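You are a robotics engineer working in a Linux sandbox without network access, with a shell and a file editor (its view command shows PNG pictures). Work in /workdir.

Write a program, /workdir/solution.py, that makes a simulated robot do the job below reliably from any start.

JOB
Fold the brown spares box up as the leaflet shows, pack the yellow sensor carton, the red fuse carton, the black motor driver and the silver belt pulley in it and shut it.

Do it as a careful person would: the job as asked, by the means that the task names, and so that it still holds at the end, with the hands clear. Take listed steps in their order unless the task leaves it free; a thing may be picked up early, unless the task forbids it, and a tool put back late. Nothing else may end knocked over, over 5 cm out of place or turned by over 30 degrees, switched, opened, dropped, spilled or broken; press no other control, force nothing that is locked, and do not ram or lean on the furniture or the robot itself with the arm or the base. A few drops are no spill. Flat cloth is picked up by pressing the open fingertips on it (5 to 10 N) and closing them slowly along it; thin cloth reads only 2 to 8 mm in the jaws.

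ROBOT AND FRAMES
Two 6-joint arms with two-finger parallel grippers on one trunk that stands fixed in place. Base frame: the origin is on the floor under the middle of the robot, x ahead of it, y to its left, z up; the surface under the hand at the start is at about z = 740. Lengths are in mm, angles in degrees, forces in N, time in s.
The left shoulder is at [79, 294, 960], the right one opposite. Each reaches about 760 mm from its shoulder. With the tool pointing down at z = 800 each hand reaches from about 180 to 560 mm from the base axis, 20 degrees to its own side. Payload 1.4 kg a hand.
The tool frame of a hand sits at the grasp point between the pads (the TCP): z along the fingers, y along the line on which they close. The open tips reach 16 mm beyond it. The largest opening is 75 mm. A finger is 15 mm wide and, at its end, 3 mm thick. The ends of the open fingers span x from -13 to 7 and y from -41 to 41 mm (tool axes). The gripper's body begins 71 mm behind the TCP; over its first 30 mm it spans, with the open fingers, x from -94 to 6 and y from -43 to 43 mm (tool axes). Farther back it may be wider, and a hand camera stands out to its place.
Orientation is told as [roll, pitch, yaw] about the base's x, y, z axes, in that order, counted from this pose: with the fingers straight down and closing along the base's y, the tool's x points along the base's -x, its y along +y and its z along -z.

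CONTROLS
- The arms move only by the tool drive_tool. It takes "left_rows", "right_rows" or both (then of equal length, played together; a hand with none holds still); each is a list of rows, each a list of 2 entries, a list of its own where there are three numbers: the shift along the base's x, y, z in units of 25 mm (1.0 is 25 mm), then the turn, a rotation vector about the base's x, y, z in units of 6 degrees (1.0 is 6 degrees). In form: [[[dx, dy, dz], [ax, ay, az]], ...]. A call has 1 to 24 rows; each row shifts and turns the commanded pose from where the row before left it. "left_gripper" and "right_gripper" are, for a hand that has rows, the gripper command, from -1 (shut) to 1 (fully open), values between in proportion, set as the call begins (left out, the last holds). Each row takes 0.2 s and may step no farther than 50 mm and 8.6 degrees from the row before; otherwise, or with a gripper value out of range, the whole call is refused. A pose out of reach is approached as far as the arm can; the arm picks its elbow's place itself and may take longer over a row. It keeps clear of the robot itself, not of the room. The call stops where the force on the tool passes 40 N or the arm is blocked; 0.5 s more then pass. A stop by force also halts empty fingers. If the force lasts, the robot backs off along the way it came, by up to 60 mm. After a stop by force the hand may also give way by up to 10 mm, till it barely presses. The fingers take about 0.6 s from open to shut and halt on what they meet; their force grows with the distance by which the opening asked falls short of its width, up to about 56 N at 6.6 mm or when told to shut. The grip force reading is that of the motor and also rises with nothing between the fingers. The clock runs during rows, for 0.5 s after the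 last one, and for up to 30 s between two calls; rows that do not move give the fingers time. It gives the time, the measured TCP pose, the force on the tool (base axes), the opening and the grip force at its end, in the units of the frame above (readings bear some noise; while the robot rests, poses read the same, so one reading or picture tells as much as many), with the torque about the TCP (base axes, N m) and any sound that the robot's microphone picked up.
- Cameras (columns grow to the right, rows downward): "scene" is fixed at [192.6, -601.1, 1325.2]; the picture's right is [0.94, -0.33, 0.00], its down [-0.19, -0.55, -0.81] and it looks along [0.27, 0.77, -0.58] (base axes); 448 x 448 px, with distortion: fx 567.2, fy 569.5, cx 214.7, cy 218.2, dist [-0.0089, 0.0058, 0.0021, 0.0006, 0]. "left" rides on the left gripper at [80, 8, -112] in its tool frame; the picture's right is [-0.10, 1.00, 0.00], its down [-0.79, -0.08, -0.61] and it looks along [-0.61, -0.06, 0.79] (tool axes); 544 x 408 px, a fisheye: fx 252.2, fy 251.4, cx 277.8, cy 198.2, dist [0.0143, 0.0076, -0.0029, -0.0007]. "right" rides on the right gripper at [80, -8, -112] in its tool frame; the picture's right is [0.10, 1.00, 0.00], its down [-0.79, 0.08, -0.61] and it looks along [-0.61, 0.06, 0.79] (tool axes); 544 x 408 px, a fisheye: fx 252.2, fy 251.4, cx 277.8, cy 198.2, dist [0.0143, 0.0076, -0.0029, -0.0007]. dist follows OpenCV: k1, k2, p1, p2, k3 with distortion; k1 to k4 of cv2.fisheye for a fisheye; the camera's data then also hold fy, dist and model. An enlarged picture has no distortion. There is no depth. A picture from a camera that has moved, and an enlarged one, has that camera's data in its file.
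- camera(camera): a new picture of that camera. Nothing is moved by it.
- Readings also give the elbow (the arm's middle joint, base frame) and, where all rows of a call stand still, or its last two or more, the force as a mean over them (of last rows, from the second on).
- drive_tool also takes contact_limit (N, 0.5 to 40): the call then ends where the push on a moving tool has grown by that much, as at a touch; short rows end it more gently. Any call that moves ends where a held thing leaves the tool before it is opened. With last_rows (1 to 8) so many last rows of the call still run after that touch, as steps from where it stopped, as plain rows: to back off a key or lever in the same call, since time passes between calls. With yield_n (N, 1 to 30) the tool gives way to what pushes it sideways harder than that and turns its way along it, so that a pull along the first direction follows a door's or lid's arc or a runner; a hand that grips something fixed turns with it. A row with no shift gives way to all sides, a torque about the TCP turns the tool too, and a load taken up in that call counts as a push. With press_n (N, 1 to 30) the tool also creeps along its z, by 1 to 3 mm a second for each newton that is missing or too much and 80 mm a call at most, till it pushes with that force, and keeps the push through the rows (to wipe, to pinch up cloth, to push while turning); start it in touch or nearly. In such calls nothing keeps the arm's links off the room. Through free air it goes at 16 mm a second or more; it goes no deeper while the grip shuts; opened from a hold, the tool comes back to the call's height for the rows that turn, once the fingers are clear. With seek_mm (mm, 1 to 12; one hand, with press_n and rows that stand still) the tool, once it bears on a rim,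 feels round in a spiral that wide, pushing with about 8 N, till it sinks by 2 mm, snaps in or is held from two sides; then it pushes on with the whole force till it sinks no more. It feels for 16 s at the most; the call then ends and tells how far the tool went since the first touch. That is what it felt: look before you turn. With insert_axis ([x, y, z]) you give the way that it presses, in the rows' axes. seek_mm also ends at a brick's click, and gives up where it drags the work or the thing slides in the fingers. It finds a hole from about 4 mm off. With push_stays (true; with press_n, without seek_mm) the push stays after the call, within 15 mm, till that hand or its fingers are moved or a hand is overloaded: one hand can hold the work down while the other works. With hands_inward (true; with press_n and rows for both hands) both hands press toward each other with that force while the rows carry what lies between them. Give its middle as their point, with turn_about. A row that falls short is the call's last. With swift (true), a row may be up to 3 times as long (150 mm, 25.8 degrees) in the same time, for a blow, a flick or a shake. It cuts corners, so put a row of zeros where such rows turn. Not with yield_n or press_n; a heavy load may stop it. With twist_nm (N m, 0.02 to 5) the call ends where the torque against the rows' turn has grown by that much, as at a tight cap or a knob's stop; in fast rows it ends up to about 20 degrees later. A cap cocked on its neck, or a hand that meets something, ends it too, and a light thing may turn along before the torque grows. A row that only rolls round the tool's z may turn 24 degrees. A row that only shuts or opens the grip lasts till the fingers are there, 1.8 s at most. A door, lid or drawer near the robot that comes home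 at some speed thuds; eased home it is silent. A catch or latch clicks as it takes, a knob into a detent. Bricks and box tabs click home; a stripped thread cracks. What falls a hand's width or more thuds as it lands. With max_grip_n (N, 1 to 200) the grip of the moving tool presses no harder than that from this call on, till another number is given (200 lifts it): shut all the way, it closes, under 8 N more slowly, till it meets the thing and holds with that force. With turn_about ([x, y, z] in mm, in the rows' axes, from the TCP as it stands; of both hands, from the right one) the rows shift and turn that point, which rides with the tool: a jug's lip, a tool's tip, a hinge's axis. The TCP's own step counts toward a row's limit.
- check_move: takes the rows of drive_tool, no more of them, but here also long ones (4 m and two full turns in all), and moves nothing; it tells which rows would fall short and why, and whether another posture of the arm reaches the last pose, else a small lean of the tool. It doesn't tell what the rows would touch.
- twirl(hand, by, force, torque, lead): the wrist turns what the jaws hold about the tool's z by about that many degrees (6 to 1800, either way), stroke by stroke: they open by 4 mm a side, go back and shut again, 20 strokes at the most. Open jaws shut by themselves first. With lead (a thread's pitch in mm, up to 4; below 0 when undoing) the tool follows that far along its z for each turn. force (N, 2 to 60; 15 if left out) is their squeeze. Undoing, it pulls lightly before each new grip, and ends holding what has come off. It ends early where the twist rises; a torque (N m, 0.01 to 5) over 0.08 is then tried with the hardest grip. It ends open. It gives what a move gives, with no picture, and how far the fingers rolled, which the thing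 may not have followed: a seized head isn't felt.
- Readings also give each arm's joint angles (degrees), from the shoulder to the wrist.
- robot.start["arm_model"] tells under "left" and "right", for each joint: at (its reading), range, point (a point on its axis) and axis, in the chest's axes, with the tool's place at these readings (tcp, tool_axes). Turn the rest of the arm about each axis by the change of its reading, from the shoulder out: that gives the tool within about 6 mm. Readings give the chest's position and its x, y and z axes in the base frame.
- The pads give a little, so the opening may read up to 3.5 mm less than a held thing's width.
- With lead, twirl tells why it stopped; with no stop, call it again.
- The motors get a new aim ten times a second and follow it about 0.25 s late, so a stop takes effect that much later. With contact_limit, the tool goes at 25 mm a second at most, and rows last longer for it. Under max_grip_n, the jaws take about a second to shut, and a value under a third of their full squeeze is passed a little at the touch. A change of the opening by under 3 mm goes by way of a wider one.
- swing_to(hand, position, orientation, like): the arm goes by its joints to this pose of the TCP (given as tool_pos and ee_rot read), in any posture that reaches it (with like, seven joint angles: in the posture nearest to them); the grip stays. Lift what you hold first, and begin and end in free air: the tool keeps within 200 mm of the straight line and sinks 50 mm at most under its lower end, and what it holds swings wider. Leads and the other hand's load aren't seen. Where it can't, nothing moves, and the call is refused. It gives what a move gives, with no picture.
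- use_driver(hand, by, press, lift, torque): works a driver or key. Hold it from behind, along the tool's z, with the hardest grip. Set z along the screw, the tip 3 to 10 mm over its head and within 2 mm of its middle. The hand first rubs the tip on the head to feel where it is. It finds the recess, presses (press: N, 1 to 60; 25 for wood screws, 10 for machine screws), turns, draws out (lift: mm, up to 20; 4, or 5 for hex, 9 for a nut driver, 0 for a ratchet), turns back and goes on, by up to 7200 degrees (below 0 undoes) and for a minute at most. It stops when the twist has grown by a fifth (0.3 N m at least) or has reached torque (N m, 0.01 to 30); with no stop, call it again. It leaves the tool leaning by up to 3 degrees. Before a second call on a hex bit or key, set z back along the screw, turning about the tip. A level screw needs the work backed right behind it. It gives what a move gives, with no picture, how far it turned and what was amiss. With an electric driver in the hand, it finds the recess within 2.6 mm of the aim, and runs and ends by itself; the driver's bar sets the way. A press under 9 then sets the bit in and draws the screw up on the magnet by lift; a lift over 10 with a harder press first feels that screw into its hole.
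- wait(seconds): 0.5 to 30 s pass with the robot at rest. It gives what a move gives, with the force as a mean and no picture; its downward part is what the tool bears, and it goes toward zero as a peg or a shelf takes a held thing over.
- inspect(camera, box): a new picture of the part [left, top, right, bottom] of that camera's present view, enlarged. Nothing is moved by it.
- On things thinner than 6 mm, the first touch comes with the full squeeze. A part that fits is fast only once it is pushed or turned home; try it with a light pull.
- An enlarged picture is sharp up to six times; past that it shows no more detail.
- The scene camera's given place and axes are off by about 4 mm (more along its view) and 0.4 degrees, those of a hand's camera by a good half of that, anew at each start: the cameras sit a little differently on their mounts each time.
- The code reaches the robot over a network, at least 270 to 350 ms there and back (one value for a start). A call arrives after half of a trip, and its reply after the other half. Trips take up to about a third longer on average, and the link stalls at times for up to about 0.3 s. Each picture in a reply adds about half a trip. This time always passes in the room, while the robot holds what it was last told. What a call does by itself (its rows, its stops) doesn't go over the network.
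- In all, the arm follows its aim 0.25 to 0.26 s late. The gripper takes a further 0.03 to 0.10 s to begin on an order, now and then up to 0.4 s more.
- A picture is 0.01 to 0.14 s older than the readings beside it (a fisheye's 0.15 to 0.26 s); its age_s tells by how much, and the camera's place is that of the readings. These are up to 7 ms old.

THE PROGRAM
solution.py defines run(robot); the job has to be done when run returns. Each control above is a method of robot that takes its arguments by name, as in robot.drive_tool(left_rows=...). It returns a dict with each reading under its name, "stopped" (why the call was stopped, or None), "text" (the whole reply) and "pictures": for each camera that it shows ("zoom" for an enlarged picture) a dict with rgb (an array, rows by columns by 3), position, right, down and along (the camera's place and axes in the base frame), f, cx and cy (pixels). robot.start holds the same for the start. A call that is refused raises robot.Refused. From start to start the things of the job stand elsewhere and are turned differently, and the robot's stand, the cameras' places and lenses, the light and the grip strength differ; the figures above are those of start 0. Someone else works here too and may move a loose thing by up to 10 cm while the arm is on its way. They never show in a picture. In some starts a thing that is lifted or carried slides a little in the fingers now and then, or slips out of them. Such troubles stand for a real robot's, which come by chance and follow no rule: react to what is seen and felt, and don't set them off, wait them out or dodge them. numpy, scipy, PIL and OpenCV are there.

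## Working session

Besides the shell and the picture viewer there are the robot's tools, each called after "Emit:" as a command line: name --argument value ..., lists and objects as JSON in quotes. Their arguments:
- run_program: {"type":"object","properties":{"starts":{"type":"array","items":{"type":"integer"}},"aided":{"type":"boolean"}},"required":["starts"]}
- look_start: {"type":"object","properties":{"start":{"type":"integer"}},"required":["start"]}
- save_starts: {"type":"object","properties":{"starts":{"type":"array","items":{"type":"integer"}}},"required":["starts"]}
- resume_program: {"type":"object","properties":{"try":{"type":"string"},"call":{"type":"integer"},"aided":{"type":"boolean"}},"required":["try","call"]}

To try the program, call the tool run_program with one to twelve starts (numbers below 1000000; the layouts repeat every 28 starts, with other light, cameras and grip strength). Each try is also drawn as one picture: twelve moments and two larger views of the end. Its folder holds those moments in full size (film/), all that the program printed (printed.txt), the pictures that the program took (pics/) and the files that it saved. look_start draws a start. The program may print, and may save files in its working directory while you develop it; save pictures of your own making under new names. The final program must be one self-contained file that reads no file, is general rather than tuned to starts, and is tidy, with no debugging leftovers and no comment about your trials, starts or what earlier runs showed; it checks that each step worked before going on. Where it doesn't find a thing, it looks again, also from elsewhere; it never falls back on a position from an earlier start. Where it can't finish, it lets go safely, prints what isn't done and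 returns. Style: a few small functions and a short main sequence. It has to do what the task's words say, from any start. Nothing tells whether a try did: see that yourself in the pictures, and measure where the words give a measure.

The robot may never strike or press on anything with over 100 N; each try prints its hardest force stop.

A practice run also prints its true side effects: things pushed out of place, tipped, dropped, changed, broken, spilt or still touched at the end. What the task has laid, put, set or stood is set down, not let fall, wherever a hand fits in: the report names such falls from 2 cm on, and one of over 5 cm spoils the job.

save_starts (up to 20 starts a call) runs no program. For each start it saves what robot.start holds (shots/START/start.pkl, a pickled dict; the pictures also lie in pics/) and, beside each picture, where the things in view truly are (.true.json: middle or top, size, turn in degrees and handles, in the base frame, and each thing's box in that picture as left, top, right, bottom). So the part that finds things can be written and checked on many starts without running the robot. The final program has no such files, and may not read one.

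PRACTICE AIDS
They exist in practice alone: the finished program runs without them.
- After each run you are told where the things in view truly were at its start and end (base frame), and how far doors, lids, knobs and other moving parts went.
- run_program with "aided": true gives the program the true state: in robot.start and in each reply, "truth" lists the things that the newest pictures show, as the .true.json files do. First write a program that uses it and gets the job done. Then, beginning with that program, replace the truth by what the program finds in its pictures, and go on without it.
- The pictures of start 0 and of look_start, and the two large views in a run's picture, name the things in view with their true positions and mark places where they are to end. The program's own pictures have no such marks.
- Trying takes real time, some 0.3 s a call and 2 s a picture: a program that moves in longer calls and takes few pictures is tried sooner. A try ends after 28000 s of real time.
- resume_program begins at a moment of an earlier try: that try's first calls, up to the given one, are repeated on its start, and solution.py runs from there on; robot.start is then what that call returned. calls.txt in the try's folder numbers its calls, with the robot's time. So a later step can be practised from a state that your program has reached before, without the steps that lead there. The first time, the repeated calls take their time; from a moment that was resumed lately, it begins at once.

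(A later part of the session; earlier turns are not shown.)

```bash
cd /workdir; cat src/c_arm.py src/d_cell.py
```

```text
# ---------------------------------------------------------------------------- the arms

JOINTS = [0, 1, 3, 4, 5, 6]
SERVO = np.array([80, 80, 80, 10, 10, 10]) * RAD      # N m per degree of lag
FRICTION = np.array([0.3, 1.05, 0.7, 0.7, 0.6, 0.55])  # lag of a slowly moving joint
FLEX = np.array([0.05, 0.05, 0.05, 0.7, 1.05, 0])     # degrees per N m that the readings miss
LEAST_ELBOW = 33                                       # a straighter arm is not where it reads
MOST_STRETCH = 130, 23                                 # of the command beyond the tool; more reads as blocked

# What makes a reading differ from the truth: joint offsets, the shoulder's pose, sag, link lengths,
# a remainder that changes from pose to pose, and the camera's mount.
FAULT_SPREAD = np.array([1, 1.5, 1.5, 3, 2, 3, 6, 6, 6, 1.2, 1.2, 0.3, 0.1, 0.1, 0.2, 0.2, 2, 2, 2,
                         1, 1, 0.8, 0.2, 0.2, 0.2, 0.3, 0.3, 0.3, 0.2, 0.2, 0.2])
FAULT_MEAN = np.r_[np.zeros(14), 0.7, 1.05, np.zeros(15)]
REMAINDER, OF_TOOL = np.arange(19, 25), 25

Way = namedtuple("Way", "point axes tip force pace", defaults=((0, 0, 15.5), (0, 0, 0), 30))
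Way.__doc__ = "The tool's point tip goes to point (box frame) by pace mm a row, and pushes with force."


class Arm:
    """An arm's kinematics, and the commands that make its soft joints give a true pose and force."""

    margin = 0.3   # kept from the ends of the joints' ranges

    def __init__(self, hand, start):
        model, chest = start["arm_model"][hand], np.array([0, 0, 960.0])
        self.hand = hand
        self.zero, self.limits = np.array(model["at"])[JOINTS], np.array(model["range"])[JOINTS]
        self.limits[2, 0] = LEAST_ELBOW
        self.pivots, self.axes = np.array(model["point"])[JOINTS] + chest, unit(np.array(model["axis"])[JOINTS])
        self.tool = np.array(model["tcp"]) + chest, turn(turn_of(np.array(model["tool_axes"]).T))
        self.mounts, self.cast, self.trim = [], None, np.zeros(6)
        self.command = self.goal = self.joints = self.lag = self.spring = None

    def forward(self, joints):
        """Tool place and axes, their rates per joint and the joints' pivots."""
        spin, shift, axes, pivots = np.eye(3), np.zeros(3), [], []
        for axis, pivot, angle in zip(self.axes, self.pivots, joints - self.zero):
            axes.append(spin @ axis)
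            pivots.append(spin @ pivot + shift)
            spin = spin @ turn(axis * angle)
            shift = pivots[-1] - spin @ pivot
        place, axes, pivots = spin @ self.tool[0] + shift, np.array(axes), np.array(pivots)
        return place, spin @ self.tool[1], np.r_[np.cross(axes, place - pivots).T * RAD, axes.T], pivots

    def inverse(self, place, axes, joints=None):
        """Joint angles for a pose as the arm reads it, or None."""
        if joints is None:
            reach = place - self.pivots[0]
            joints = np.array([np.arctan2(reach[1], reach[0]) / RAD * self.axes[0, 2], 40, 90, 50, 90, 0])
        for _ in range(40):
            now, now_axes, rates, _ = self.forward(joints)
            miss = np.r_[place - now, turn_of(axes @ now_axes.T)]
            if np.abs(miss).max() < 0.05:
                return joints
            step = np.linalg.solve(rates.T @ rates + 0.01 * np.eye(6), rates.T @ miss)
            joints = joints + step * min(1, 25 / np.abs(step).max())
        return None

    def slack(self, joints):
        """Distance of the joint that is nearest to an end of its range."""
        return -99 if joints is None else np.minimum(joints - self.limits[:, 0], self.limits[:, 1] - joints).min()

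    def fault_effects(self, joints):
        """Shift and turn of the tool per unit of each fault."""
        place, axes, rates, pivots = self.forward(joints)
        masses = [pivots[2], pivots[3], place - axes @ [44, 0, 100]]
        loads = [sum(np.cross(m - pivots[k], -0.0118 * UP) @ rates[3:, k] for m in masses[min(k - 1, 2):])
                 for k in range(1, 5)]
        links = np.c_[unit(pivots[2] - pivots[1]), unit(pivots[3] - pivots[2]), rates[3:, 1]]
        none, same = np.zeros((3, 3)), np.eye(3)
        return np.hstack([rates, np.block([[same, skew(pivots[0] - place) * RAD], [none, same]]),
                          rates[:, 1:5] * loads, np.r_[links, none], np.eye(6),
                          np.block([[axes, skew(axes @ MOUNTS[self.hand][0]) @ axes * RAD], [none, axes]])])

    def true_pose(self, joints, faults):
        place, axes = self.forward(joints)[:2]
        error = self.fault_effects(joints)[:, :OF_TOOL] @ faults[:OF_TOOL]
        return place + error[:3], turn(error[3:]) @ axes

    def bent(self, joints):
        """Joint readings less the bending that a push brings about."""
        return joints - (self.joints + self.spring - joints) * SERVO * FLEX * self.spring.any()

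    def settings(self, place, axes, tip, force, faults):
        """Command that takes the tool on to a true pose, pushing with force at tip."""
        joints = self.joints
        for _ in range(2):
            error = self.fault_effects(joints)[:, :OF_TOOL] @ faults[:OF_TOOL]
            joints = self.inverse(place - error[:3], turn(-error[3:]) @ axes, joints)
            if joints is None:
                raise Trouble(f"the {self.hand} hand cannot reach {place.round()}")
        rates = self.forward(joints)[2]
        torques = rates.T @ np.r_[force / RAD, np.cross(axes @ tip, force)] / 1000
        most = FRICTION * (1 - 0.3 * np.clip((np.abs(joints - self.joints) - 0.5) / 2, 0, 1))
        self.lag, self.joints = np.clip(self.lag + (joints - self.joints) * FRICTION * 4, -most, most), joints
        spring = torques * (1 / SERVO + FLEX)
        stretch = np.linalg.norm((rates @ spring).reshape(2, 3), axis=1) / MOST_STRETCH
        self.spring = spring / max(1, *stretch)
        wanted = joints + self.spring + self.lag + self.trim
        if self.slack(wanted) < self.margin:
            raise Trouble(f"the {self.hand} hand cannot reach {place.round()}")
        return self.forward(wanted)[:2]

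    def commands(self, ways, origin, frame, faults):
        """Poses to command, one a row, so that the tool follows ways given in a frame."""
        poses = []
        for way in ways:
            place, axes, force = self.goal
            tip = np.array(way.tip, float)
            start, end, push = place + axes @ tip, origin + frame @ way.point, frame @ way.force
            spin = turn_of(frame @ way.axes @ axes.T)
            count = 1 + int(max(np.linalg.norm(end - start) / way.pace, np.linalg.norm(spin) / 7,
                                np.linalg.norm((push - force) / [2, 2, 5])))
            for part in np.arange(1, count + 1) / count:
                tilted = turn(spin * part) @ axes
                self.goal = start + (end - start) * part - tilted @ tip, tilted, force + (push - force) * part
                poses.append(self.settings(*self.goal[:2], tip, self.goal[2], faults))
        return poses


def between(start, end, part):
    return start[0] + (end[0] - start[0]) * part, turn(turn_of(end[1] @ start[1].T) * part) @ start[1]


def within_rows(start, poses):
    """The poses, with more between those that lie farther apart than a row may step."""
    path = []
    for a, b in zip([start] + poses, poses):
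        count = int(max(np.linalg.norm(b[0] - a[0]) / 49, np.linalg.norm(turn_of(b[1] @ a[1].T)) / 8.5)) + 1
        path += [between(a, b, part) for part in np.arange(1, count + 1) / count]
    return path


def rows_of(path):
    """Rows of drive_tool that lead from the first pose of a path through the others."""
    return [[((b[0] - a[0]) / 25).tolist(), (turn_of(b[1] @ a[1].T) / 6).tolist()] for a, b in zip(path, path[1:])]


# ---------------------------------------------------------------------------- robot and box together

FAULTS = {"left": np.arange(31), "right": np.arange(31, 62)}
POSE = np.arange(62, 65)
ANGLES = np.arange(65, 65 + len(NAMES))
BASE_FRAME = np.array([0, 0, TABLE]), np.eye(3)

Fit = namedtuple("Fit", "state doubt agreeing strain")


def box_frame(state):
    x, y, yaw = state[POSE]
    return np.array([x, y, TABLE]), turn(UP * yaw)


def placed(state, points, owners):
    """Base-frame places of points of the flat blank, and the panels' turns and shifts."""
    origin, frame = box_frame(state)
    turns, shifts = folded(state[ANGLES])
    turns, shifts = frame @ turns, shifts @ frame.T + origin
    return np.einsum("nij,nj->ni", turns[owners], points) + shifts[owners], turns, shifts


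def box_shape(view, state):
    return view.shape(placed(state, CONTOUR[0], CONTOUR[2])[0], CONTOUR[2])


def overlap(view, state):
    """Card-coloured less mat-coloured pixels within the box's outline."""
    return float((box_shape(view, state) * view.tone).sum())


def rim_contrast(view, state, name):
    """How well the picture shows the free rim of a panel, and of what it carries, where the state has it."""
    panel = PANELS[name]
    use = CARRIED_BY[RIM[2], NAMES.index(name)] & (RIM[0] @ panel.outward > panel.hinge + 5)
    points, turns, _ = placed(state, RIM[0][use], RIM[2][use])
    turns = turns[RIM[2][use]]
    normals = np.einsum("nij,nj->ni", turns, RIM[1][use])
    facing = np.abs((unit(view.place - points) * turns[:, :, 2]).sum(1))
    contrast = view.contrast(*view.across(points, normals, np.cross(turns[:, :, 2], normals))[:2])
    return (contrast * np.clip(facing / 0.25, 0.5, 1)).mean()


def climb(score, start, steps):
    """Pattern search for the highest score."""
    best, top = start, score(start)
    for size in (1, 0.5, 0.25, 0.125):
        for _ in range(12):
            trials = [best + sign * size * step for step in steps for sign in (1, -1)]
            scores = [score(trial) for trial in trials]
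            if max(scores) <= top:
                break
            best, top = trials[int(np.argmax(scores))], max(scores)
    return best, top


def rim_gaps(view, state, reach):
    """Misses of the box's visible rim, and their rates per camera shift and turn and per box state."""
    points, turns, shifts = placed(state, RIM[0], RIM[2])
    normals, faces = np.einsum("nij,nj->ni", turns[RIM[2]], RIM[1]), turns[RIM[2], :, 2]
    sight = view.place - points
    points = points - faces * (np.sign((sight * normals).sum(1) * (sight * faces).sum(1)) * CARD / 2)[:, None]
    pixels, outward, slopes = view.across(points, normals, np.cross(faces, normals))
    beyond = sample(box_shape(view, state), (pixels + 5 * outward)[:, None] / 2, cv2.INTER_NEAREST)[:, 0]
    gaps, found = view.card_edges(pixels, outward, reach)
    use = found & (beyond == 0)
    points, slopes = points[use], slopes[use]
    hinges = np.einsum("kij,kj->ki", turns, HINGES) + shifts
    swings = np.cross(np.einsum("kij,kj->ki", turns, HINGE_AXES), points[:, None] - hinges)
    by_angle = np.einsum("nki,ni->nk", swings, slopes) * CARRIED_BY[RIM[2][use]] * RAD
    by_yaw = np.cross(points - box_frame(state)[0], slopes)[:, 2] * RAD
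    return gaps[use], -np.c_[slopes, np.cross(points - view.place, slopes) * RAD], np.c_[slopes[:, :2], by_yaw, by_angle]


class Cell:
    """The robot, with one running estimate of its arms' faults, the box's pose and its crease angles."""

    def __init__(self, robot):
        self.robot, self.reply, self.clicks, self.carrier = robot, robot.start, 0, None
        self.arms = {hand: Arm(hand, robot.start) for hand in HANDS}
        self.state = np.r_[FAULT_MEAN, FAULT_MEAN, 350, 50, 0, np.zeros(len(NAMES))]
        self.doubt = np.diag(np.r_[FAULT_SPREAD, FAULT_SPREAD, 200, 200, 90, np.full(len(NAMES), 0.01)] ** 2)
        for hand in HANDS:
            self.resume(hand)

    def joints(self, hand):
        return np.array(self.reply[hand + "_joint angles"])[JOINTS]

    def reading(self, hand):
        """The tool's place and axes as the robot reads them."""
        roll, pitch, yaw = self.reply[hand + "_ee_rot"]
        return np.array(self.reply[hand + "_tool_pos"], float), turn(UP * yaw) @ turn(V * pitch) @ turn(U * roll) @ DOWNWARD

    def gap(self, hand):
        return self.reply[hand + "_finger_gap"]

    def tip(self, hand, tip=(0, 0, 15.5)):
        """Where a point of the tool is in the box frame."""
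        arm = self.arms[hand]
        place, axes = arm.true_pose(arm.bent(self.joints(hand)), self.state[FAULTS[hand]])
        origin, frame = box_frame(self.state)
        return (place + axes @ tip - origin) @ frame

    def resume(self, hand, command=None):
        """Goes on from where the arm is."""
        arm = self.arms[hand]
        arm.joints, arm.lag, arm.spring = self.joints(hand), np.zeros(6), np.zeros(6)
        arm.command = command or self.reading(hand)
        arm.goal = *arm.true_pose(arm.joints, self.state[FAULTS[hand]]), np.zeros(3)

    def move(self, ways, gaps=None, hold=1, frame=None, **options):
        """Takes the hands along their ways together, then rests for some rows; gaps are finger openings."""
        frame, gaps = frame or box_frame(self.state), gaps or {}
        arms = {hand: copy(self.arms[hand]) for hand in HANDS if hand in ways or hand in gaps}
        paths = {hand: arm.commands(ways.get(hand, []), *frame, self.state[FAULTS[hand]]) for hand, arm in arms.items()}
        self.arms.update(arms)
        while any(paths.values()) or hold:
            paths, hold = self.drive(paths, gaps, hold, options), 0

    def drive(self, paths, gaps, hold, options):
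        """Commands as much of the paths as one call takes, and returns what is left of them."""
        starts = {hand: self.arms[hand].command for hand in paths}
        paths = {hand: [starts[hand]] + within_rows(starts[hand], path) for hand, path in paths.items()}
        count = max(map(len, paths.values())) + hold
        paths = {hand: (path + path[-1:] * count)[:count] for hand, path in paths.items()}
        self.reply = self.robot.drive_tool(**{hand + "_rows": rows_of(path[:25]) for hand, path in paths.items()},
                                           **{hand + "_gripper": gap / 37.5 - 1 for hand, gap in gaps.items()}, **options)
        stopped, done = self.reply["stopped"], min(24, count - 1)
        self.clicks += self.reply["text"].count("click")
        if not stopped:
            for hand, path in paths.items():
                self.arms[hand].command = path[done]
            if "short" in self.reply["text"]:
                raise Trouble("a move fell short")
            return {hand: path[done + 1:] for hand, path in paths.items()}
        row = re.search(r"row (\d+)", stopped)
        row = int(row[1]) if row else done
        rest = {hand: paths[hand][max(row, 2):] or paths[hand][-1:] if hand in paths else [self.arms[hand].command] for hand in HANDS}
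        for hand in HANDS:
            self.arms[hand].command = self.reading(hand)
            if "blocked" in stopped and hand in stopped:
                rest[hand][-1] = between(self.reading(hand), rest[hand][-1], 0.85)
        if "held thing left" not in stopped and not ("blocked" in stopped and row >= done - hold):
            raise Trouble(stopped)
        return rest

    def pause(self, seconds):
        self.reply = self.robot.wait(seconds=seconds)

    def feasible(self, hand, choices):
        """The key of the first of some lists of ways that the hand can follow with room to spare."""
        for key, ways in choices.items():
            arm = copy(self.arms[hand])
            arm.margin = 6
            try:
                arm.commands(ways, *box_frame(self.state), self.state[FAULTS[hand]])
                return key
            except Trouble:
                continue
        raise Trouble(f"the {hand} hand cannot reach its work")

    def reaches(self, hand, way):
        """Whether the hand can take up a way's pose, given over the table, with room to spare."""
        arm = self.arms[hand]
        return arm.slack(arm.inverse(BASE_FRAME[0] + way.point - way.axes @ way.tip, way.axes)) > 7

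    def miss(self, hand, way):
        return way.point - self.tip(hand, way.tip)

    def swing(self, hand, point, axes):
        """Takes a hand by its joints to a point over the table; its command is then known for sure."""
        place, tilt = BASE_FRAME[0] + point, axes @ DOWNWARD
        euler = np.array([np.arctan2(tilt[2, 1], tilt[2, 2]), -np.arcsin(tilt[2, 0]), np.arctan2(tilt[1, 0], tilt[0, 0])])
        self.reply = self.robot.swing_to(hand=hand, position=place.tolist(), orientation=(euler / RAD).tolist())
        self.resume(hand, (place, axes))

    def angle(self, name):
        return self.state[ANGLES[NAMES.index(name)]]

    def expect(self, name, angle, spread=6.0):
        """Notes that a crease has been worked and should now stand near this angle."""
        index = ANGLES[NAMES.index(name)]
        self.forget([index], [angle], [spread])

    def forget(self, indices, values, spreads):
        self.state[indices] = values
        self.doubt[indices, :] = self.doubt[:, indices] = 0
        self.doubt[indices, indices] = np.square(spreads)

    def aim_camera(self, hand, view, state):
        """Sets the view's camera pose; returns its shift and turn per unit of each fault."""
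        arm, joints = self.arms[hand], self.joints(hand)
        mount = np.median(arm.mounts, axis=0) if arm.mounts else np.zeros(6)
        place, axes = arm.forward(joints)[:2]
        effects = arm.fault_effects(joints)
        error = effects @ state[FAULTS[hand]]
        axes = turn(error[3:]) @ axes
        stalk = axes @ (MOUNTS[hand][0] + mount[:3])
        view.place, view.axes = place + error[:3] + stalk, axes @ turn(mount[3:]) @ MOUNTS[hand][1]
        return np.r_[effects[:3] - skew(stalk) @ effects[3:] * RAD, effects[3:]]

    def view(self, hand):
        arm = self.arms[hand]
        view = View(self.robot.camera(camera=hand)["pictures"][hand], arm.cast)
        arm.cast = view.cast
        if not arm.goal[2].any():
            arm.trim += 0.25 * np.clip(arm.joints - self.joints(hand), -1, 1)
        if len(arm.mounts) < 5 and self.gap(hand) > 74.5:
            arm.mounts.append(camera_mount(hand, view))
        self.forget(FAULTS[hand][REMAINDER], 0, FAULT_SPREAD[REMAINDER])
        self.aim_camera(hand, view, self.state)
        return view

    def fit(self, hand, view, guess, leeway):
        """The estimate that fits the box's rim in a view, if the box may have moved by leeway."""
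        doubt, state = self.doubt.copy(), guess.copy()
        doubt[POSE, POSE] += np.square([leeway, leeway, leeway / 3])
        stiffness = np.linalg.inv(doubt)
        for reach in (24, 16, 10, 6, 4, 3, 3):
            by_fault = self.aim_camera(hand, view, state)
            gaps, by_camera, by_box = rim_gaps(view, state, reach)
            slopes = np.zeros((len(gaps), len(state)))
            slopes[:, FAULTS[hand]], slopes[:, POSE[0]:] = by_camera @ by_fault, by_box
            step, total = robust_step(slopes, gaps, max(0.5, reach / 5), stiffness, self.state - state, looseness=6)
            state += step
        change = state - self.state
        return Fit(state, np.linalg.inv(total), int((np.abs(gaps - slopes @ step) < 1).sum()), change @ stiffness @ change)

    def update(self, hand, view, guess, leeway):
        """Takes a view into the estimate and notes in it how many rim points agree."""
        fit = self.fit(hand, view, self.state, leeway)
        if fit.strain > 15 or np.abs(guess - fit.state)[POSE].max() > 8:
            others = self.fit(hand, view, guess, leeway), self.fit(hand, view, guess, 80)
            fit = max(zip((fit, *others), (0, 0, 12)), key=lambda f: f[0].agreeing / 3 - f[0].strain - f[1])[0]
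        view.agreeing = fit.agreeing if fit.agreeing >= 30 and fit.strain < 60 else 0
        if view.agreeing:
            self.state, self.doubt = fit.state, fit.doubt
        self.aim_camera(hand, view, self.state)
        return view

    def look(self, hand, creases=(), leeway=1.0):
        """Finds the box anew in a hand's picture, with no trust in the named creases' angles."""
        view, axes = self.view(hand), np.eye(len(self.state))
        for name in creases:
            change = axes[ANGLES[NAMES.index(name)]]
            changes = np.arange(-60 if name.endswith(" ear") else 0, 121, 3) - self.angle(name)
            states = self.state + change * changes[:, None]
            scores = [rim_contrast(view, state, name) + overlap(view, state) / 1000 for state in states]
            self.expect(name, self.angle(name) + changes[np.argmax(scores)], 4)
        guess, _ = climb(lambda s: overlap(view, s) - 4 * np.linalg.norm((s - self.state)[POSE] * [1, 1, 3]),
                         self.state, axes[POSE] * [[24], [24], [8]])
        return self.update(hand, view, guess, leeway)

    def find_blank(self, hand):
        """Searches a hand's picture for the flat blank, wherever it lies."""
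        view, axes = self.view(hand), np.eye(len(self.state))
        seeds = []
        for yaw in range(-180, 180, 30):
            for y in (-150, 50, 250):
                seed = self.state.copy()
                seed[POSE] = 340, y, yaw
                seeds.append(climb(lambda s: overlap(view, s), seed, axes[POSE] * [[60], [60], [20]]))
        guess = max(seeds, key=lambda seed: seed[1])[0]
        self.forget(POSE, guess[POSE], [40, 40, 15])
        return self.update(hand, view, guess, 0)
```

```bash
cd /workdir; cat src/e_fold.py
```

```text
# ---------------------------------------------------------------------------- folding

OWN_SIDE = {"left": 1, "right": -1}
OTHER = {"left": "right", "right": "left"}
CORNER = np.array([6.6, 0, 15.5])   # of the fingertips, on the camera's side
WALL = 54                           # height of the folded box
HOLD = 19
SETTING_TIME = 4                    # for which a crease is held bent, so that it springs back less
CARD_IN_JAWS = 1.0                  # the opening reads more than this with card between the fingers


def abreast(hand, pitch, lean=0.0):
    """Jaws along u and the camera on the hand's own side, leaning to that side by pitch and toward u by lean."""
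    return stance(90 * OWN_SIDE[hand], pitch, lean * OWN_SIDE[hand])


def waiting(hand, distance=100):
    """Where a hand has a good view of the box."""
    return Way((0, distance * OWN_SIDE[hand], 115), abreast(hand, 10))


def stand_by(cell, hands=HANDS, gap=75):
    cell.move({hand: [waiting(hand, 155)] for hand in hands}, dict.fromkeys(hands, gap))


def press_ways(spot, axes, force):
    """Ways that bring shut fingers down on a spot of the card and press it with a force."""
    return [Way((*spot[:2], max(75, spot[2] + 35)), axes, CORNER), Way(spot + 13 * UP, axes, CORNER),
            Way(spot, axes, CORNER, pace=5), Way(spot, axes, CORNER, -force * UP / 2), Way(spot, axes, CORNER, -force * UP)]


def holding(hand, lean):
    """Jaws along v and the camera toward the robot, leaning to the hand's own side."""
    return stance(180 + 20 * OWN_SIDE[hand], 0, lean * OWN_SIDE[hand])


class Holder:
    """A hand that pins the card to the mat at a spot."""

    def __init__(self, hand, u, v, axes, force, height=CARD):
        self.hand, self.spot = hand, np.array([u, v, height])
        self.ways = press_ways(self.spot, axes, force)

    def hover(self):
        return {self.hand: self.ways[:1]}

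    def press(self):
        return {self.hand: self.ways[1:]}

    def brace(self, force):
        return {self.hand: [self.ways[-1]._replace(force=self.ways[-1].force + force)]}

    def release(self):
        return {self.hand: self.ways[2::-1]}


class Leaf:
    """A panel whose parent lies flat, and the hands that fold it up; lift is the force this takes at its rim."""

    SPAN = 40

    def __init__(self, name, hand, holder, length, lift, pitch):
        self.name, self.hand, self.holder, self.length, self.lift, self.pitch = name, hand, holder, length, lift, pitch
        self.outward, self.deepest = PANELS[name].outward, max(0.3 * length, 15)
        self.outer = V * np.sign(self.axes(0)[:, 1] @ self.outward)
        self.nail, self.pad = CORNER - 2.3 * self.outer, CORNER + self.SPAN / 2 * self.outer

    def axes(self, lean):
        """Jaws across the crease, leaning toward it."""
        if self.outward[0]:
            return abreast(self.hand, self.pitch, -self.outward[0] * lean)
        return stance(180, self.pitch, -self.outward[1] * lean)

    def rim(self, along, angle):
        """The lower edge of the rim at a crease angle, and the panel's direction and normal."""
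        crease = np.cross(self.outward, UP)
        radial, normal = turn(crease * angle) @ self.outward, turn(crease * angle) @ UP
        hinge = self.outward * PANELS[self.name].hinge + np.abs(crease) * along + UP * CARD / 2
        return hinge + radial * self.length - normal * CARD / 2, radial, normal

    def beside(self, along, height, lean=5, tip=CORNER, force=(0, 0, 0), pace=30):
        return Way(self.rim(along, 0)[0] + 17 * self.outward + height * UP, self.axes(lean), tip, force, pace)

    def landing(self, along, lean, tip):
        """Ways that set a fingertip on the mat beside the flat panel."""
        return [*[self.beside(along, 32, lean, tip)] * 2, self.beside(along, 14, lean, tip, pace=10),
                self.beside(along, 0, lean, tip, pace=4), *[self.beside(along, 0, lean, tip, -4 * UP)] * 2]

    def land(self, cell, along, lean, tip):
        """Feels for the mat, and returns how much higher than known it lies."""
        ways = self.landing(along, lean, tip)
        cell.move({self.hand: ways}, hold=0)
        return -cell.miss(self.hand, ways[-1])[2] * UP

    def pry(self, cell, along, push):
        """Pushes the flat rim toward the other hand with shut fingers, and carries it up by friction."""
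        raised, rim = self.land(cell, along, 4, self.nail), self.rim(along, 0)[0]
        line = (self.holder.spot - rim) * [1, 1, 0]
        inward = line / -(line @ self.outward)
        ways = [Way(rim + raised, self.axes(4), self.nail, max(push, 7) * inward - down * UP, 10) for down in (3, 3, 3, 2)]
        cell.move({self.hand: ways, **self.holder.brace(-0.8 * push * inward)})
        if cell.miss(self.hand, ways[0]) @ self.outward < 10:
            ways = []
            for angle in range(0, 43, 4):
                rim, _, normal = self.rim(along, angle)
                force = turn(np.cross(self.outward, UP) * angle) @ inward * push + self.lift * min(angle / 13, 1) * normal
                ways.append(Way(rim + raised, self.axes(np.clip(angle - 14, 4, 16)), self.nail, force))
            cell.move({self.hand: ways})
        cell.move({self.hand: [self.beside(along, 40), self.beside(along, 75)], **self.holder.brace(0)})

    def sweep(self, along, first, last, undercut):
        """Ways on which the outer finger, leaning outward, leads the raised panel round its crease."""
        flush, ways = 90 - undercut, []
        depth = np.clip(self.rim(along, first)[0][2] - 2, 4, self.deepest)
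        for angle in np.linspace(first + 4, last, int(last - first) // 8 + 1):
            rim, radial, normal = self.rim(along, angle)
            reach = np.interp(angle, [flush - self.length / 3, flush + 20], [depth, self.deepest])
            force = np.interp(angle, [first, first + 35], [0.75, 1]) * normal - np.interp(angle, [25, 70], [1.25, 0]) * radial
            ways.append(Way(rim - reach * self.rim(along, max(angle, flush))[1], self.axes(-undercut), self.pad, force * self.lift))
        return ways

    def felt_angle(self, cell):
        """The crease's angle, if the panel touches the outer fingertip."""
        tip = cell.tip(self.hand, self.pad)
        return np.arctan2(tip[2] - CARD / 2, tip @ self.outward - PANELS[self.name].hinge) / RAD

    def flatten(self, cell, along, way):
        """Pushes the panel on from the upright, as hard as that takes, and presses it flat on its parent."""
        force, angle = self.lift, self.felt_angle(cell)
        for _ in range(10):
            if angle > 127:
                break
            rim, radial, _ = self.rim(along, min(angle + 25, 142))
            way = way._replace(point=rim - self.deepest * radial, force=force * self.rim(along, angle + 15)[2], pace=6)
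            cell.move({self.hand: [way]}, hold=0)
            before, angle = angle, self.felt_angle(cell)
            force += 1.2 * (angle < before + 12)
        ways = []
        for angle, force in zip(range(136, 177, 10), np.linspace(6, 17, 5)):
            rim, radial, _ = self.rim(along, angle)
            ways.append(way._replace(point=rim - 13 * radial, force=force * self.rim(along, np.clip(angle, 146, 172))[2], pace=30))
        cell.move({self.hand: ways, **self.holder.brace(0)}, hold=3)
        cell.pause(SETTING_TIME)
        rim, radial, _ = self.rim(along, 120)
        cell.move({self.hand: [ways[2]._replace(force=(0, 0, 0)), Way(rim - self.deepest * radial, way.axes, way.tip)]}, hold=0)

    def lead(self, cell, along, flat):
        """Leads the raised panel upright, or on till it lies flat, and lets it spring back."""
        first, last = min(cell.angle(self.name), 80), 98 if flat else 92
        choices = {undercut: self.landing(along, -undercut, self.pad) + self.sweep(along, first, last, undercut) for undercut in (15, 10, 5, 0)}
        undercut = cell.feasible(self.hand, choices)
        ways, start = self.sweep(along, first, last, undercut), self.rim(along, first)[0]
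        free = Way(start + 17 * self.outward, ways[0].axes, self.pad, pace=12)
        if start[2] > self.deepest + 5:
            entry = [free._replace(point=free.point + height * UP) for height in (20, 20, -self.deepest)]
        else:
            skim = self.land(cell, along, -undercut, self.pad) + UP * np.clip(start[2] - 6, 1, 4)
            entry = [free._replace(point=self.rim(along, 0)[0] + off * self.outward + skim, pace=5) for off in (17, 17, -5)]
            entry += [entry[-1]._replace(force=-1.25 * self.lift * self.outward - UP)] * 2
        cell.move({self.hand: entry + ways, **self.holder.brace(3 * self.outward)})
        if flat and self.felt_angle(cell) < 135:
            self.flatten(cell, along, ways[-1])
        away = ways[-1]._replace(point=ways[-1].point + 35 * self.outward + 25 * UP, force=(0, 0, 0))
        cell.move({self.hand: [away, self.beside(along, 75)], **self.holder.brace(0)})

    def fold_up(self, cell, pry_at, along, flat, enough):
        """Folds the panel, again and again until it stays up far enough."""
        hand, holder = self.hand, self.holder
        cell.move({hand: [self.beside(pry_at, 75)], **holder.hover()}, dict.fromkeys(HANDS, 0))
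        cell.look(holder.hand, leeway=3)
        cell.move(holder.press())
        cell.look(hand, leeway=5)
        for push in np.array([2.05, 2.3, 1.8, 2.15, 1.9, 2.3]) * self.lift:
            if cell.angle(self.name) < 12:
                cell.move({}, {hand: 0}, hold=2)
                self.pry(cell, pry_at, push)
                cell.expect(self.name, 10, 7)
                cell.look(hand, leeway=8)
                if self.rim(along, cell.angle(self.name))[0][2] < 3:
                    continue
            cell.move({}, {hand: self.SPAN}, hold=2)
            self.lead(cell, along, flat)
            for name in NAMES:
                if PANELS[name].parent == self.name:
                    cell.expect(name, -35 if flat else 10, 15)
            cell.look(hand, [self.name], leeway=6)
            if cell.angle(self.name) > enough:
                return
        raise Trouble(f"the {self.name} does not come up")


def raise_side(cell, sign):
    hand = "left" if sign > 0 else "right"
    own, holder = OWN_SIDE[hand], OTHER[hand]
    holder = Holder(holder, -44 if sign > 0 else 33, -26 * own, holding(holder, 29), HOLD)
    side = "far" if sign > 0 else "near"
    Leaf(side + " side", hand, holder, 50.5, 4.0, 33).fold_up(cell, 0, 20 * own, True, 84)
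    cell.move(holder.release())


def on_panel(cell, name, point, angles):
    """Box-frame place of a point of a panel, and the panel's turn, were some creases at other angles."""
    turns, shifts = folded([angles.get(crease, cell.angle(crease)) for crease in NAMES])
    k = NAMES.index(name)
    return turns[k] @ point + shifts[k], turns[k]


def ear_ways(cell, name, hand, azimuth, first, last):
    """Ways on which the jaws twist an ear in, holding its side wall upright, and ease it back to where it will rest."""
    sign, end = np.sign(PANELS[name].outline[0])
    reach = 42 if azimuth * end > 0 else 33
    ways = []
    for angle in *np.linspace(first, last, 11), 0.8 * last, 0.6 * last - 4:
        point = on_panel(cell, name, (sign * 110, end * (73 + reach), CARD / 2), {name: min(angle, 146), PANELS[name].parent: 90})[0]
        lean = turn(U * OWN_SIDE[hand] * np.interp(angle, [10, 70], [-14, 0])) @ turn(V * -6 * sign)
        ways.append(Way(point, lean @ stance(azimuth + sign * end * angle)))
    return ways


def turn_ear_in(cell, name, hand):
    """Takes an ear loosely between the fingers and twists it in as far as the wrist goes."""
    sign, end = np.sign(PANELS[name].outline[0])
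    lasts = [last for last in (154, 144, 134, 64, 52, 40, 28) if last > cell.angle(name) + 45]
    choices = {(last, ahead, azimuth): ear_ways(cell, name, hand, azimuth, cell.angle(name) + ahead, last)
               for last in lasts for ahead in (0, 12, 24) for azimuth in (90, -90)}
    ways = choices[cell.feasible(hand, choices)]
    top = on_panel(cell, name, (sign * 124, end * 110, CARD / 2), {})[0]
    start, rest = ways[0]._replace(point=np.r_[top[:2], ways[0].point[2]]), ways[-1]
    cell.move({hand: [start._replace(point=start.point + 42 * UP)] * 2 + [start._replace(pace=14)]}, {hand: 46})
    cell.move({}, {hand: 7}, hold=2)
    cell.move({hand: [ways[0]._replace(pace=6), *ways[1:-2]]})
    cell.pause(SETTING_TIME)
    cell.move({hand: ways[-2:]}, hold=0)
    cell.move({hand: [rest, rest, rest._replace(point=rest.point + 40 * UP, pace=20), waiting(hand)]}, {hand: 30})


def pinch_ear(cell, name):
    """Pushes a back ear on and pinches it flat against its side wall, so that it stays clear of the back wall."""
    sign = np.sign(PANELS[name].outline[0][0])

    def astride(u, v, height=32, pace=8):
        return Way((sign * u, v, height), abreast("right", 26), (-6, 0, 15.5), pace=pace)

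    behind = -88 - 35 * max(np.cos(cell.angle(name) * RAD), 0)
    cell.move({"right": [astride(71, behind, 80, 30)] * 2 + [astride(71, behind, pace=14), astride(71, -46)]}, {"right": 44})
    cell.move({"right": [astride(82, -44, pace=4)]}, {"right": 0}, hold=3)
    cell.pause(SETTING_TIME)
    cell.move({"right": [astride(71, -46, pace=4), astride(71, -85), astride(71, -85, 80, 20), waiting("right")]}, {"right": 44})


def turn_ears_in(cell, end):
    worker = "left" if end == "front" else "right"
    holder = Holder(OTHER[worker], 0, 162 if end == "back" else -170, abreast(OTHER[worker], 22), 16)
    cell.move({worker: [waiting(worker)], **holder.hover()}, {holder.hand: 0})
    cell.move(holder.press())
    names = [f"{side} {end} ear" for side in ("far", "near")]
    cell.look(worker, names, leeway=5)
    for name in names:
        for _ in range(4):
            if cell.angle(name) > 62:
                break
            turn_ear_in(cell, name, worker)
            cell.expect(PANELS[name].parent, cell.angle(PANELS[name].parent), 5)
            cell.look(worker, [name])
        else:
            if cell.angle(name) < 50:
                raise Trouble(f"the {name} does not turn in")
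        if end == "back":
            pinch_ear(cell, name)
            cell.expect(name, 102, 5)
    cell.move(holder.release())


def roll_over(cell, leaf):
    """Rolls the inner wall over the ears with one finger while the other backs the front wall, then pinches it home."""
    span, ways = 35, []
    # front wall, roll beyond it, inward and downward force: the wall is drawn off the ears as the roll meets them
    stages = [(cell.angle("front wall"), 0, 0.5, -0.5), (70, 0, 1, -0.3), (88, 3, 1.2, 0), (91, 25, 2.8, 1.2), (91, 48, 3.5, 3),
              (91, 66, 2.5, 4.2), (90, 80, 1, 5), (88, 95, 0, 6), (88, 110, -0.5, 7), (90, 125, -0.5, 7), (90, 138, -0.5, 7)]
    for wall, over, inward, down in stages:
        over = max(over, cell.angle("wall top") + cell.angle("inner wall") - 10)
        angles = {"front wall": wall, "wall top": over * 0.6, "inner wall": over * 0.4}
        point = on_panel(cell, "inner wall", (0, 134.3 + np.interp(over, [90, 135], [27, 32]), 0), angles)[0]
        axes = leaf.axes(np.interp(over, [80, 135], [-26, -10]))
        ways.append(Way(point, axes, CORNER - (span / 2 + 1.5) * leaf.outer, -inward * V - down * UP, 9))
    outside = ways[0]._replace(point=ways[0].point + 32 * V, force=(0, 0, 0), pace=30)
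    cell.move({leaf.hand: [outside._replace(point=outside.point + 25 * UP), outside]}, {leaf.hand: span})
    cell.move({leaf.hand: ways}, hold=0)
    pinch_roll(cell, leaf)


def pinch_roll(cell, leaf):
    """Squeezes the roll shut, then rubs the inner wall down with a light grip until its tabs click into their slots."""
    hand, clicks = leaf.hand, cell.clicks

    def astride(v, height, lean, down=0):
        return Way((0, v, height), leaf.axes(lean), CORNER, -down * UP, 3)

    cell.move({hand: [astride(66, 21, 0, 3)._replace(pace=5)]}, {hand: 25})
    cell.move({OTHER[hand]: leaf.holder.release()[OTHER[hand]] + [waiting(OTHER[hand], 155)]})
    for squeeze in (11, 16, 8, 13):
        cell.move({hand: [astride(67, 12, 6, 3), astride(67, 12, 6)]}, {hand: 30}, hold=2, max_grip_n=200)
        cell.move({hand: [astride(75, 16, 4)]}, {hand: 0}, hold=3)
        cell.move({hand: [astride(73, 16, 0, 3)]}, {hand: 0}, hold=2, max_grip_n=squeeze)
        cell.move({hand: [astride(75, 12, 8, 12), astride(78, 7, 18, 17)]}, hold=3)
        cell.move({hand: [astride(73, 10, 4)]}, hold=0)
        if cell.clicks >= clicks + 2:
            break
    cell.move({hand: [astride(73, 10, 4)] * 2 + [astride(73, 80, 0)._replace(pace=30), waiting(hand)]}, {hand: 44}, max_grip_n=200)


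def press_roll(cell, hand):
    """Presses on the rolled wall's top, which seats the tabs."""
    ways = press_ways(np.array([0, 77, WALL]), abreast(hand, 0), 22)
    cell.move({hand: ways[:1]}, {hand: 6})
    cell.move({hand: ways[1:]}, hold=3)
    cell.move({hand: [*ways[2::-1], waiting(hand)]})


def raise_front(cell):
    holder = Holder("right", -4, -38, holding("right", 24), 18)
    leaf = Leaf("front wall", "left", holder, 105.3, 2.3, 15)
    if cell.angle("wall top") < 30:
        leaf.fold_up(cell, 0, 0, False, 25)
    else:
        cell.move({"left": [waiting("left", 155)], **holder.hover()}, {"right": 0})
        cell.move(holder.press())
        cell.look("left", ["front wall"], leeway=5)
    clicks = cell.clicks
    roll_over(cell, leaf)
    for name in "front wall", "wall top", "inner wall":
        cell.expect(name, 90, 1.5)
    cell.look("left", ["front wall"] if cell.clicks < clicks + 2 else [], leeway=8)
    if cell.angle("front wall") < 80:
        cell.expect("wall top", 56)
        cell.expect("inner wall", 45, 10)
        raise Trouble("the front wall's tabs do not hold")
    for side in "far", "near":
        cell.expect(side + " side", 90, 1.5)
        cell.expect(side + " front ear", 90, 1)
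    if cell.clicks < clicks + 2:
        press_roll(cell, "left")


def raise_wing(cell, sign):
    holder = Holder("left", *((-40, -182) if sign > 0 else (52, -168)), holding("left", 29), HOLD)
    Leaf("far wing" if sign > 0 else "near wing", "right", holder, 42.8, 4.0, 33).fold_up(cell, -205, -225, True, 85)
    cell.move(holder.release())


def raise_flap(cell):
    holder = Holder("left", -10, -175, holding("left", 25), HOLD)
    Leaf("flap", "right", holder, 41.2, 4.6, 15).fold_up(cell, 0, 0, True, 85)
    cell.move(holder.release())
```

```bash
cd /workdir; cat src/f_parts.py
```

```text
# ---------------------------------------------------------------------------- the parts and the table

def block(length, width):
    return np.array([(u * length / 2, v * width / 2, z) for u in (1, -1) for v in (1, -1) for z in (0, 20)])


def disc(diameter):
    return np.array([turn(UP * angle) @ [diameter / 2, 0, 20] for angle in range(0, 360, 20)])


# size: length and width; shape: of what shows in the colour; colour: test of red and blue hue and of brightness
Part = namedtuple("Part", "size shape slot colour")
PARTS = {
    "yellow sensor carton": Part((75, 32), block(75, 32), (23, 27), lambda r, b, light: (b < -0.7) & (r > -0.05) & (r + b < -0.45)),
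    "red fuse carton": Part((50, 36), block(50, 36), (35, -25), lambda r, b, light: (r > 0.25) & (r + b > 0.25)),
    "black motor driver": Part((62, 42), block(62, 37), (-33, -25), lambda r, b, light: (
        (r < 0.25) & (r - b < 0.25) & (light < np.where(r > -0.14, 0.8, 0.4)) | (r < -0.3) & (r + b < -0.66))),
    "silver belt pulley": Part((39, 39), disc(39), (-45, 27), lambda r, b, light: (np.hypot(r, b) < 0.14) & (light > 0.85)),
}
STEP = 4
GRID = np.stack(np.meshgrid(np.arange(60, 780, STEP), np.arange(-520, 640, STEP), [TABLE], indexing="ij"), -1)[:, :, 0]


def is_round(name):
    return len(set(PARTS[name].size)) == 1


def round_brush(radius):
    return cv2.getStructuringElement(cv2.MORPH_ELLIPSE, (2 * radius + 1,) * 2)


def laid(points, pose):
    """Base-frame places of a thing's points when it lies on the table at pose (x, y, yaw)."""
    return np.asarray(points) @ turn(UP * pose[2]).T + [pose[0], pose[1], TABLE]


def cells(points):
    """Column and row of points in the grid over the table."""
    return ((points - GRID[0, 0])[..., 1::-1] / STEP).astype("f4")


def covered(points):
    """The grid's cells within the convex hull of points."""
    return cv2.fillConvexPoly(np.zeros(GRID.shape[:2], "u1"), cv2.convexHull(cells(points).round().astype("i4")), 1)


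def distances(mask):
    """From each cell of the grid to the nearest that is set."""
    return cv2.distanceTransform((mask == 0).astype("u1"), cv2.DIST_L2, 5) * STEP


def read(chart, points):
    return sample(chart, cells(points)[None])[0]


def likeness(view, shape, pose, patch):
    """Shared part of a convex patch of the picture and a shape's outline."""
    outline = cv2.convexHull(view.pixels(laid(shape, pose)).astype("f4"))
    shared = cv2.intersectConvexConvex(outline, patch)[0]
    return shared / (cv2.contourArea(outline) + cv2.contourArea(patch) - shared)


def sightings(view, name):
    """Likeness and pose of each patch of a part's colour that is about its size and lies on mat or card."""
    part, green = PARTS[name], view.rgb[..., 1]
    mask = part.colour(view.hue[..., 0], view.hue[..., 1], green / np.median(green[view.mat | view.card])).astype("u1")
    mask = cv2.morphologyEx(mask, cv2.MORPH_OPEN, round_brush(2)) if is_round(name) else cv2.medianBlur(mask, 3)
    places = GRID[::2, ::2].reshape(-1, 3)
    pixels, found = view.pixels(places + part.shape.mean(0)), []
    for contour in cv2.findContours(mask, cv2.RETR_LIST, cv2.CHAIN_APPROX_NONE)[0]:
        hull, area = cv2.convexHull(contour), -cv2.contourArea(contour, oriented=True)
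        if not 60 < area < 12000:
            continue
        middle = contour.mean((0, 1))
        patch = (hull + 0.5 * unit(hull - middle)).astype("f4")
        ring = contour + 7 * unit(contour - middle)
        place = places[np.linalg.norm(pixels - middle, axis=1).argmin()]
        seeds = [np.array([*place[:2], yaw]) for yaw in range(0, 180, 20)]
        seed = max(seeds, key=lambda pose: likeness(view, part.shape, pose, patch))
        if sample((view.mat | view.card).astype("f4"), ring).mean() > 0.5 and likeness(view, part.shape, seed, patch) > 0.4:
            pose, fit = climb(lambda pose: likeness(view, part.shape, pose, patch), seed, np.diag([4, 4, 8]))
            found.append((fit * np.sqrt(area / cv2.contourArea(hull)), pose))
    return found


LOOKOUTS = [(hand, Way((x, y * OWN_SIDE[hand], z), stance(180 + off * OWN_SIDE[hand], pitch)))
            for x, y, z, off, pitch in ((450, 200, 140, 0, 25), (490, 110, 140, -15, 35), (430, 330, 130, 0, 25),
                                        (340, 120, 170, 0, 5), (300, 300, 150, -60, 0)) for hand in HANDS]


def aside(hand):
    return Way((300, 280 * OWN_SIDE[hand], 130), stance(180, 10))


def look_from(cell, hand, way):
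    cell.move({hand: [way], OTHER[hand]: [aside(OTHER[hand])]}, {hand: 75}, hold=2, frame=BASE_FRAME)
    return cell.look(hand, leeway=3)


class Table:
    """Where the parts lie, and how much room there is on the mat."""

    def __init__(self, cell, views):
        self.parts = {}
        self.watch(views)
        for name in PARTS:
            self.find(cell, name)
        mat = np.any([sample(view.mat.astype("u1"), view.pixels(GRID), cv2.INTER_NEAREST) for view in views], axis=0)
        mat = cv2.morphologyEx(mat.astype("u1"), cv2.MORPH_OPEN, round_brush(1))
        blank = covered(laid(CONTOUR[0], cell.state[POSE]))
        regions = cv2.connectedComponents(mat | cv2.dilate(blank, round_brush(4)) | cv2.dilate(self.taken(), round_brush(7)))[1]
        free = regions == regions[blank > 0].max()
        table = covered(GRID[free & (mat > 0)])
        self.to_fixtures = distances(cv2.erode(table, round_brush(4)) & ~free)
        self.room = distances(1 - (table & free))

    def watch(self, views):
        """Notes where the views show parts."""
        for name in PARTS:
            found = [(fit - np.linalg.norm(view.place[:2] - pose[:2]) / 2000, pose)
                     for view in views for fit, pose in sightings(view, name)]
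            fit, pose = max(found, key=lambda sighting: sighting[0], default=(0, None))
            if fit > 0.62:
                self.parts[name] = pose

    def find(self, cell, name):
        """A part's pose; if it is not known, the hands look for it from one place after another."""
        for hand, way in LOOKOUTS:
            if name not in self.parts:
                self.watch([look_from(cell, hand, way)])
        if name not in self.parts:
            raise Trouble(f"the {name} is not to be seen")
        return self.parts[name]

    def footprint(self, name):
        return laid(block(*PARTS[name].size), self.parts[name])

    def taken(self, but=None):
        """The grid's cells on which parts lie."""
        return sum((covered(self.footprint(name)) for name in self.parts if name != but), np.zeros(GRID.shape[:2], "u1"))


# ---------------------------------------------------------------------------- moving the parts

GRIP = np.array([-2, 0, 8.0])   # of the tool, where it holds a part
CARRYING_HEIGHT = WALL + 26


class Grasp(namedtuple("Grasp", "hand azimuth pitch roll")):
    """How a hand stands to a part: the camera toward azimuth, along the part's length."""

    def over(self, pose, height, force=0, pace=30):
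        return Way((*pose[:2], height), stance(*self[1:]), GRIP, -force * UP, pace)

    def descent(self, pose):
        return [self.over(pose, 32, pace=14), self.over(pose, 14, pace=6), self.over(pose, 8, 3, 3)]

    def for_laying(self, cell, pose):
        """The like hold that lays the part along a pose, with the camera off the robot's body; None if out of reach."""
        pitches = np.arange(min(28, (pose[0] - 278) / 2), -5, -4)
        grasps = [Grasp(self.hand, 180 + pose[2], pitch, 0) for pitch in sorted(pitches, key=lambda p: abs(p - self.pitch))]
        return next((grasp for grasp in grasps if cell.reaches(self.hand, grasp.over(pose, 8))), None)


def grasp_for(cell, name, pose, hands):
    """The handiest grasp across a part's width that one of the hands can reach, or None."""
    if is_round(name):
        azimuths = [(azimuth, 0) for azimuth in range(100, 261, 20)]
    else:
        azimuths = [((pose[2] + half + skew) % 360, abs(skew)) for half in (0, 180) for skew in (0, 10, -10)]
    choices = [(skew + 1.5 * abs(roll) + abs(pitch - 16) / 2 + abs(azimuth - 180) / 15 - pose[1] * OWN_SIDE[hand] / 40,
                Grasp(hand, azimuth, pitch, roll)) for hand in hands for azimuth, skew in azimuths
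               for pitch in (-10, 3, 16, 26, 35, 44) for roll in (0, 8, -8, 15, -15)]
    return next((grasp for _, grasp in sorted(choices)
                 if all(cell.reaches(grasp.hand, grasp.over(pose, height)) for height in (8, CARRYING_HEIGHT))), None)


def holds_part(cell, hand):
    return 14 < cell.gap(hand) < 66


def pick_up(cell, table, name, hands=HANDS):
    """Goes over a part, looks at it from there and grips it; returns the grasp."""
    looked = None
    for _ in range(8):
        pose = table.find(cell, name)
        grasp = grasp_for(cell, name, pose, hands)
        if grasp is None:
            raise Trouble(f"the {name} lies out of reach")
        hand, above = grasp.hand, grasp.over(pose, CARRYING_HEIGHT)
        if looked is None or looked[0] != hand or np.linalg.norm(looked[1] - pose[:2]) > 30 or abs(looked[2] - grasp.azimuth) > 25:
            ready = Way((400, 170 * OWN_SIDE[hand], 110), stance(180, 15))
            cell.move({hand: [ready, above], OTHER[hand]: [aside(OTHER[hand])]}, {hand: 75}, hold=2, frame=BASE_FRAME)
            del table.parts[name]
            table.watch([cell.look(hand, leeway=3)])
            looked = (hand, pose[:2], grasp.azimuth) if name in table.parts else None
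            continue
        opening = min(PARTS[name].size[1] + (15 if is_inside(cell, table, name, 95) else 28), 75)
        cell.move({hand: [above, *grasp.descent(pose)]}, {hand: opening}, frame=BASE_FRAME)
        if cell.tip(hand, GRIP)[2] < 20:
            cell.move({hand: [grasp.over(pose, 8, 1)]}, {hand: 0}, hold=6, frame=BASE_FRAME, max_grip_n=28)
            cell.move({hand: [grasp.over(pose, 26, pace=8)]}, frame=BASE_FRAME)
            if holds_part(cell, hand):
                cell.carrier = hand
                return grasp
        cell.move({hand: [grasp.over(pose, 26), above]}, {hand: 75}, frame=BASE_FRAME, max_grip_n=200)
        looked = None
    raise Trouble(f"the {name} does not come up")


def carry(cell, grasp, pose, height):
    """Takes the held part over a pose; returns the grasp there, or None if the part has slipped out."""
    hand, laying = grasp.hand, grasp.for_laying(cell, pose)
    if laying is None:
        raise Trouble(f"the {hand} hand cannot lay its part down")
    here = cell.arms[hand].goal[0] + cell.arms[hand].goal[1] @ GRIP
    cell.move({hand: [grasp.over(here, height, pace=20), laying.over(pose, height)]}, hold=2, frame=BASE_FRAME)
    return laying if holds_part(cell, hand) else None


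def set_down(cell, laying, pose):
    """Lowers the held part until it stands at a pose and lets go; returns False, still holding it, if it meets something."""
    hand = laying.hand
    cell.move({hand: [laying.over(pose, cell.tip(hand, GRIP)[2]), *laying.descent(pose), laying.over(pose, 7, 5)]}, hold=2, frame=BASE_FRAME)
    down = cell.tip(hand, GRIP)[2] < 26
    if down:
        cell.move({hand: [laying.over(pose, 8, 1)]}, {hand: cell.gap(hand) + 10}, hold=3, frame=BASE_FRAME, max_grip_n=200)
        cell.carrier = None
    cell.move({hand: [laying.over(pose, 35, pace=8), laying.over(pose, CARRYING_HEIGHT, pace=15)]}, hold=0, frame=BASE_FRAME)
    return down


def slot_pose(cell, name):
    return np.r_[laid([*PARTS[name].slot, 0], cell.state[POSE])[:2], cell.state[POSE][2]]


def is_inside(cell, table, name, bounds):
    """Whether a part is known to lie within bounds about the box's middle."""
    origin, frame = box_frame(cell.state)
    return name in table.parts and (np.abs((laid(PARTS[name].shape, table.parts[name]) - origin) @ frame)[:, :2] < bounds).all()


def pack(cell, table, name):
    """Lays a part in the box, and lays it anew if it is in the way of the wings or the flap."""
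    for bounds in [(68, 60)] * 3 + [(88, 80)] * 3:
        if is_inside(cell, table, name, bounds):
            return
        grasp = pick_up(cell, table, name)
        hand = grasp.hand
        del table.parts[name]
        for _ in range(3):
            grasp = carry(cell, grasp, slot_pose(cell, name), CARRYING_HEIGHT)
            if grasp is None:
                break
            cell.look(hand, leeway=4)
            if set_down(cell, grasp, slot_pose(cell, name)):
                table.parts[name] = slot_pose(cell, name)
                break
        else:
            raise Trouble(f"the {name} does not go into the box")
        cell.carrier = None
        cell.move({hand: [Way((25, 0, 115), stance(180, 5))]}, {hand: 75}, hold=2, max_grip_n=200)
        table.watch([cell.look(hand, leeway=3)])
    raise Trouble(f"the {name} does not stay in the box")


def check_packing(cell, table):
    for name in PARTS:
        pack(cell, table, name)


def parking_spot(cell, table, name, grasp, zone):
    """The nearest pose off the zone where a part can be laid from a grasp, or None."""
    radius = np.hypot(*PARTS[name].size) / 2
    free = np.minimum(table.room, distances(zone | table.taken(but=name)) - 12) > radius + 16
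    spots = GRID[::4, ::4][free[::4, ::4]] * [1, 1, 0]
    reach = np.linalg.norm((spots - cell.arms[grasp.hand].pivots[0])[:, :2], axis=1)
    spots = spots[(reach < 540) & (spots[:, 0] > 290)]
    spots = spots[np.argsort(np.linalg.norm((spots - table.parts[name])[:, :2], axis=1) + 0.5 * spots[:, 0])]
    return next((spot for spot in spots if grasp.for_laying(cell, spot)), None)


def park(cell, table, name, zone):
    """Lays a part down off the zone; returns False if no hand can."""
    grasps = [grasp_for(cell, name, table.parts[name], hands) for hands in (HANDS, ["left"], ["right"])]
    for grasp in filter(None, grasps):
        spot = parking_spot(cell, table, name, grasp, zone)
        if spot is not None:
            grasp = pick_up(cell, table, name, [grasp.hand])
            del table.parts[name]
            height = CARRYING_HEIGHT if cell.angle("far side") > 20 else 56
            laying = carry(cell, grasp, spot, height)
            if laying and set_down(cell, laying, spot):
                table.parts[name] = spot
            elif laying:
                raise Trouble(f"the {name} meets something")
            cell.carrier = None
            cell.move({}, {grasp.hand: 75}, hold=3, max_grip_n=200)
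            table.watch([cell.look(grasp.hand, leeway=3)])
            table.find(cell, name)
            return True
    return False
```

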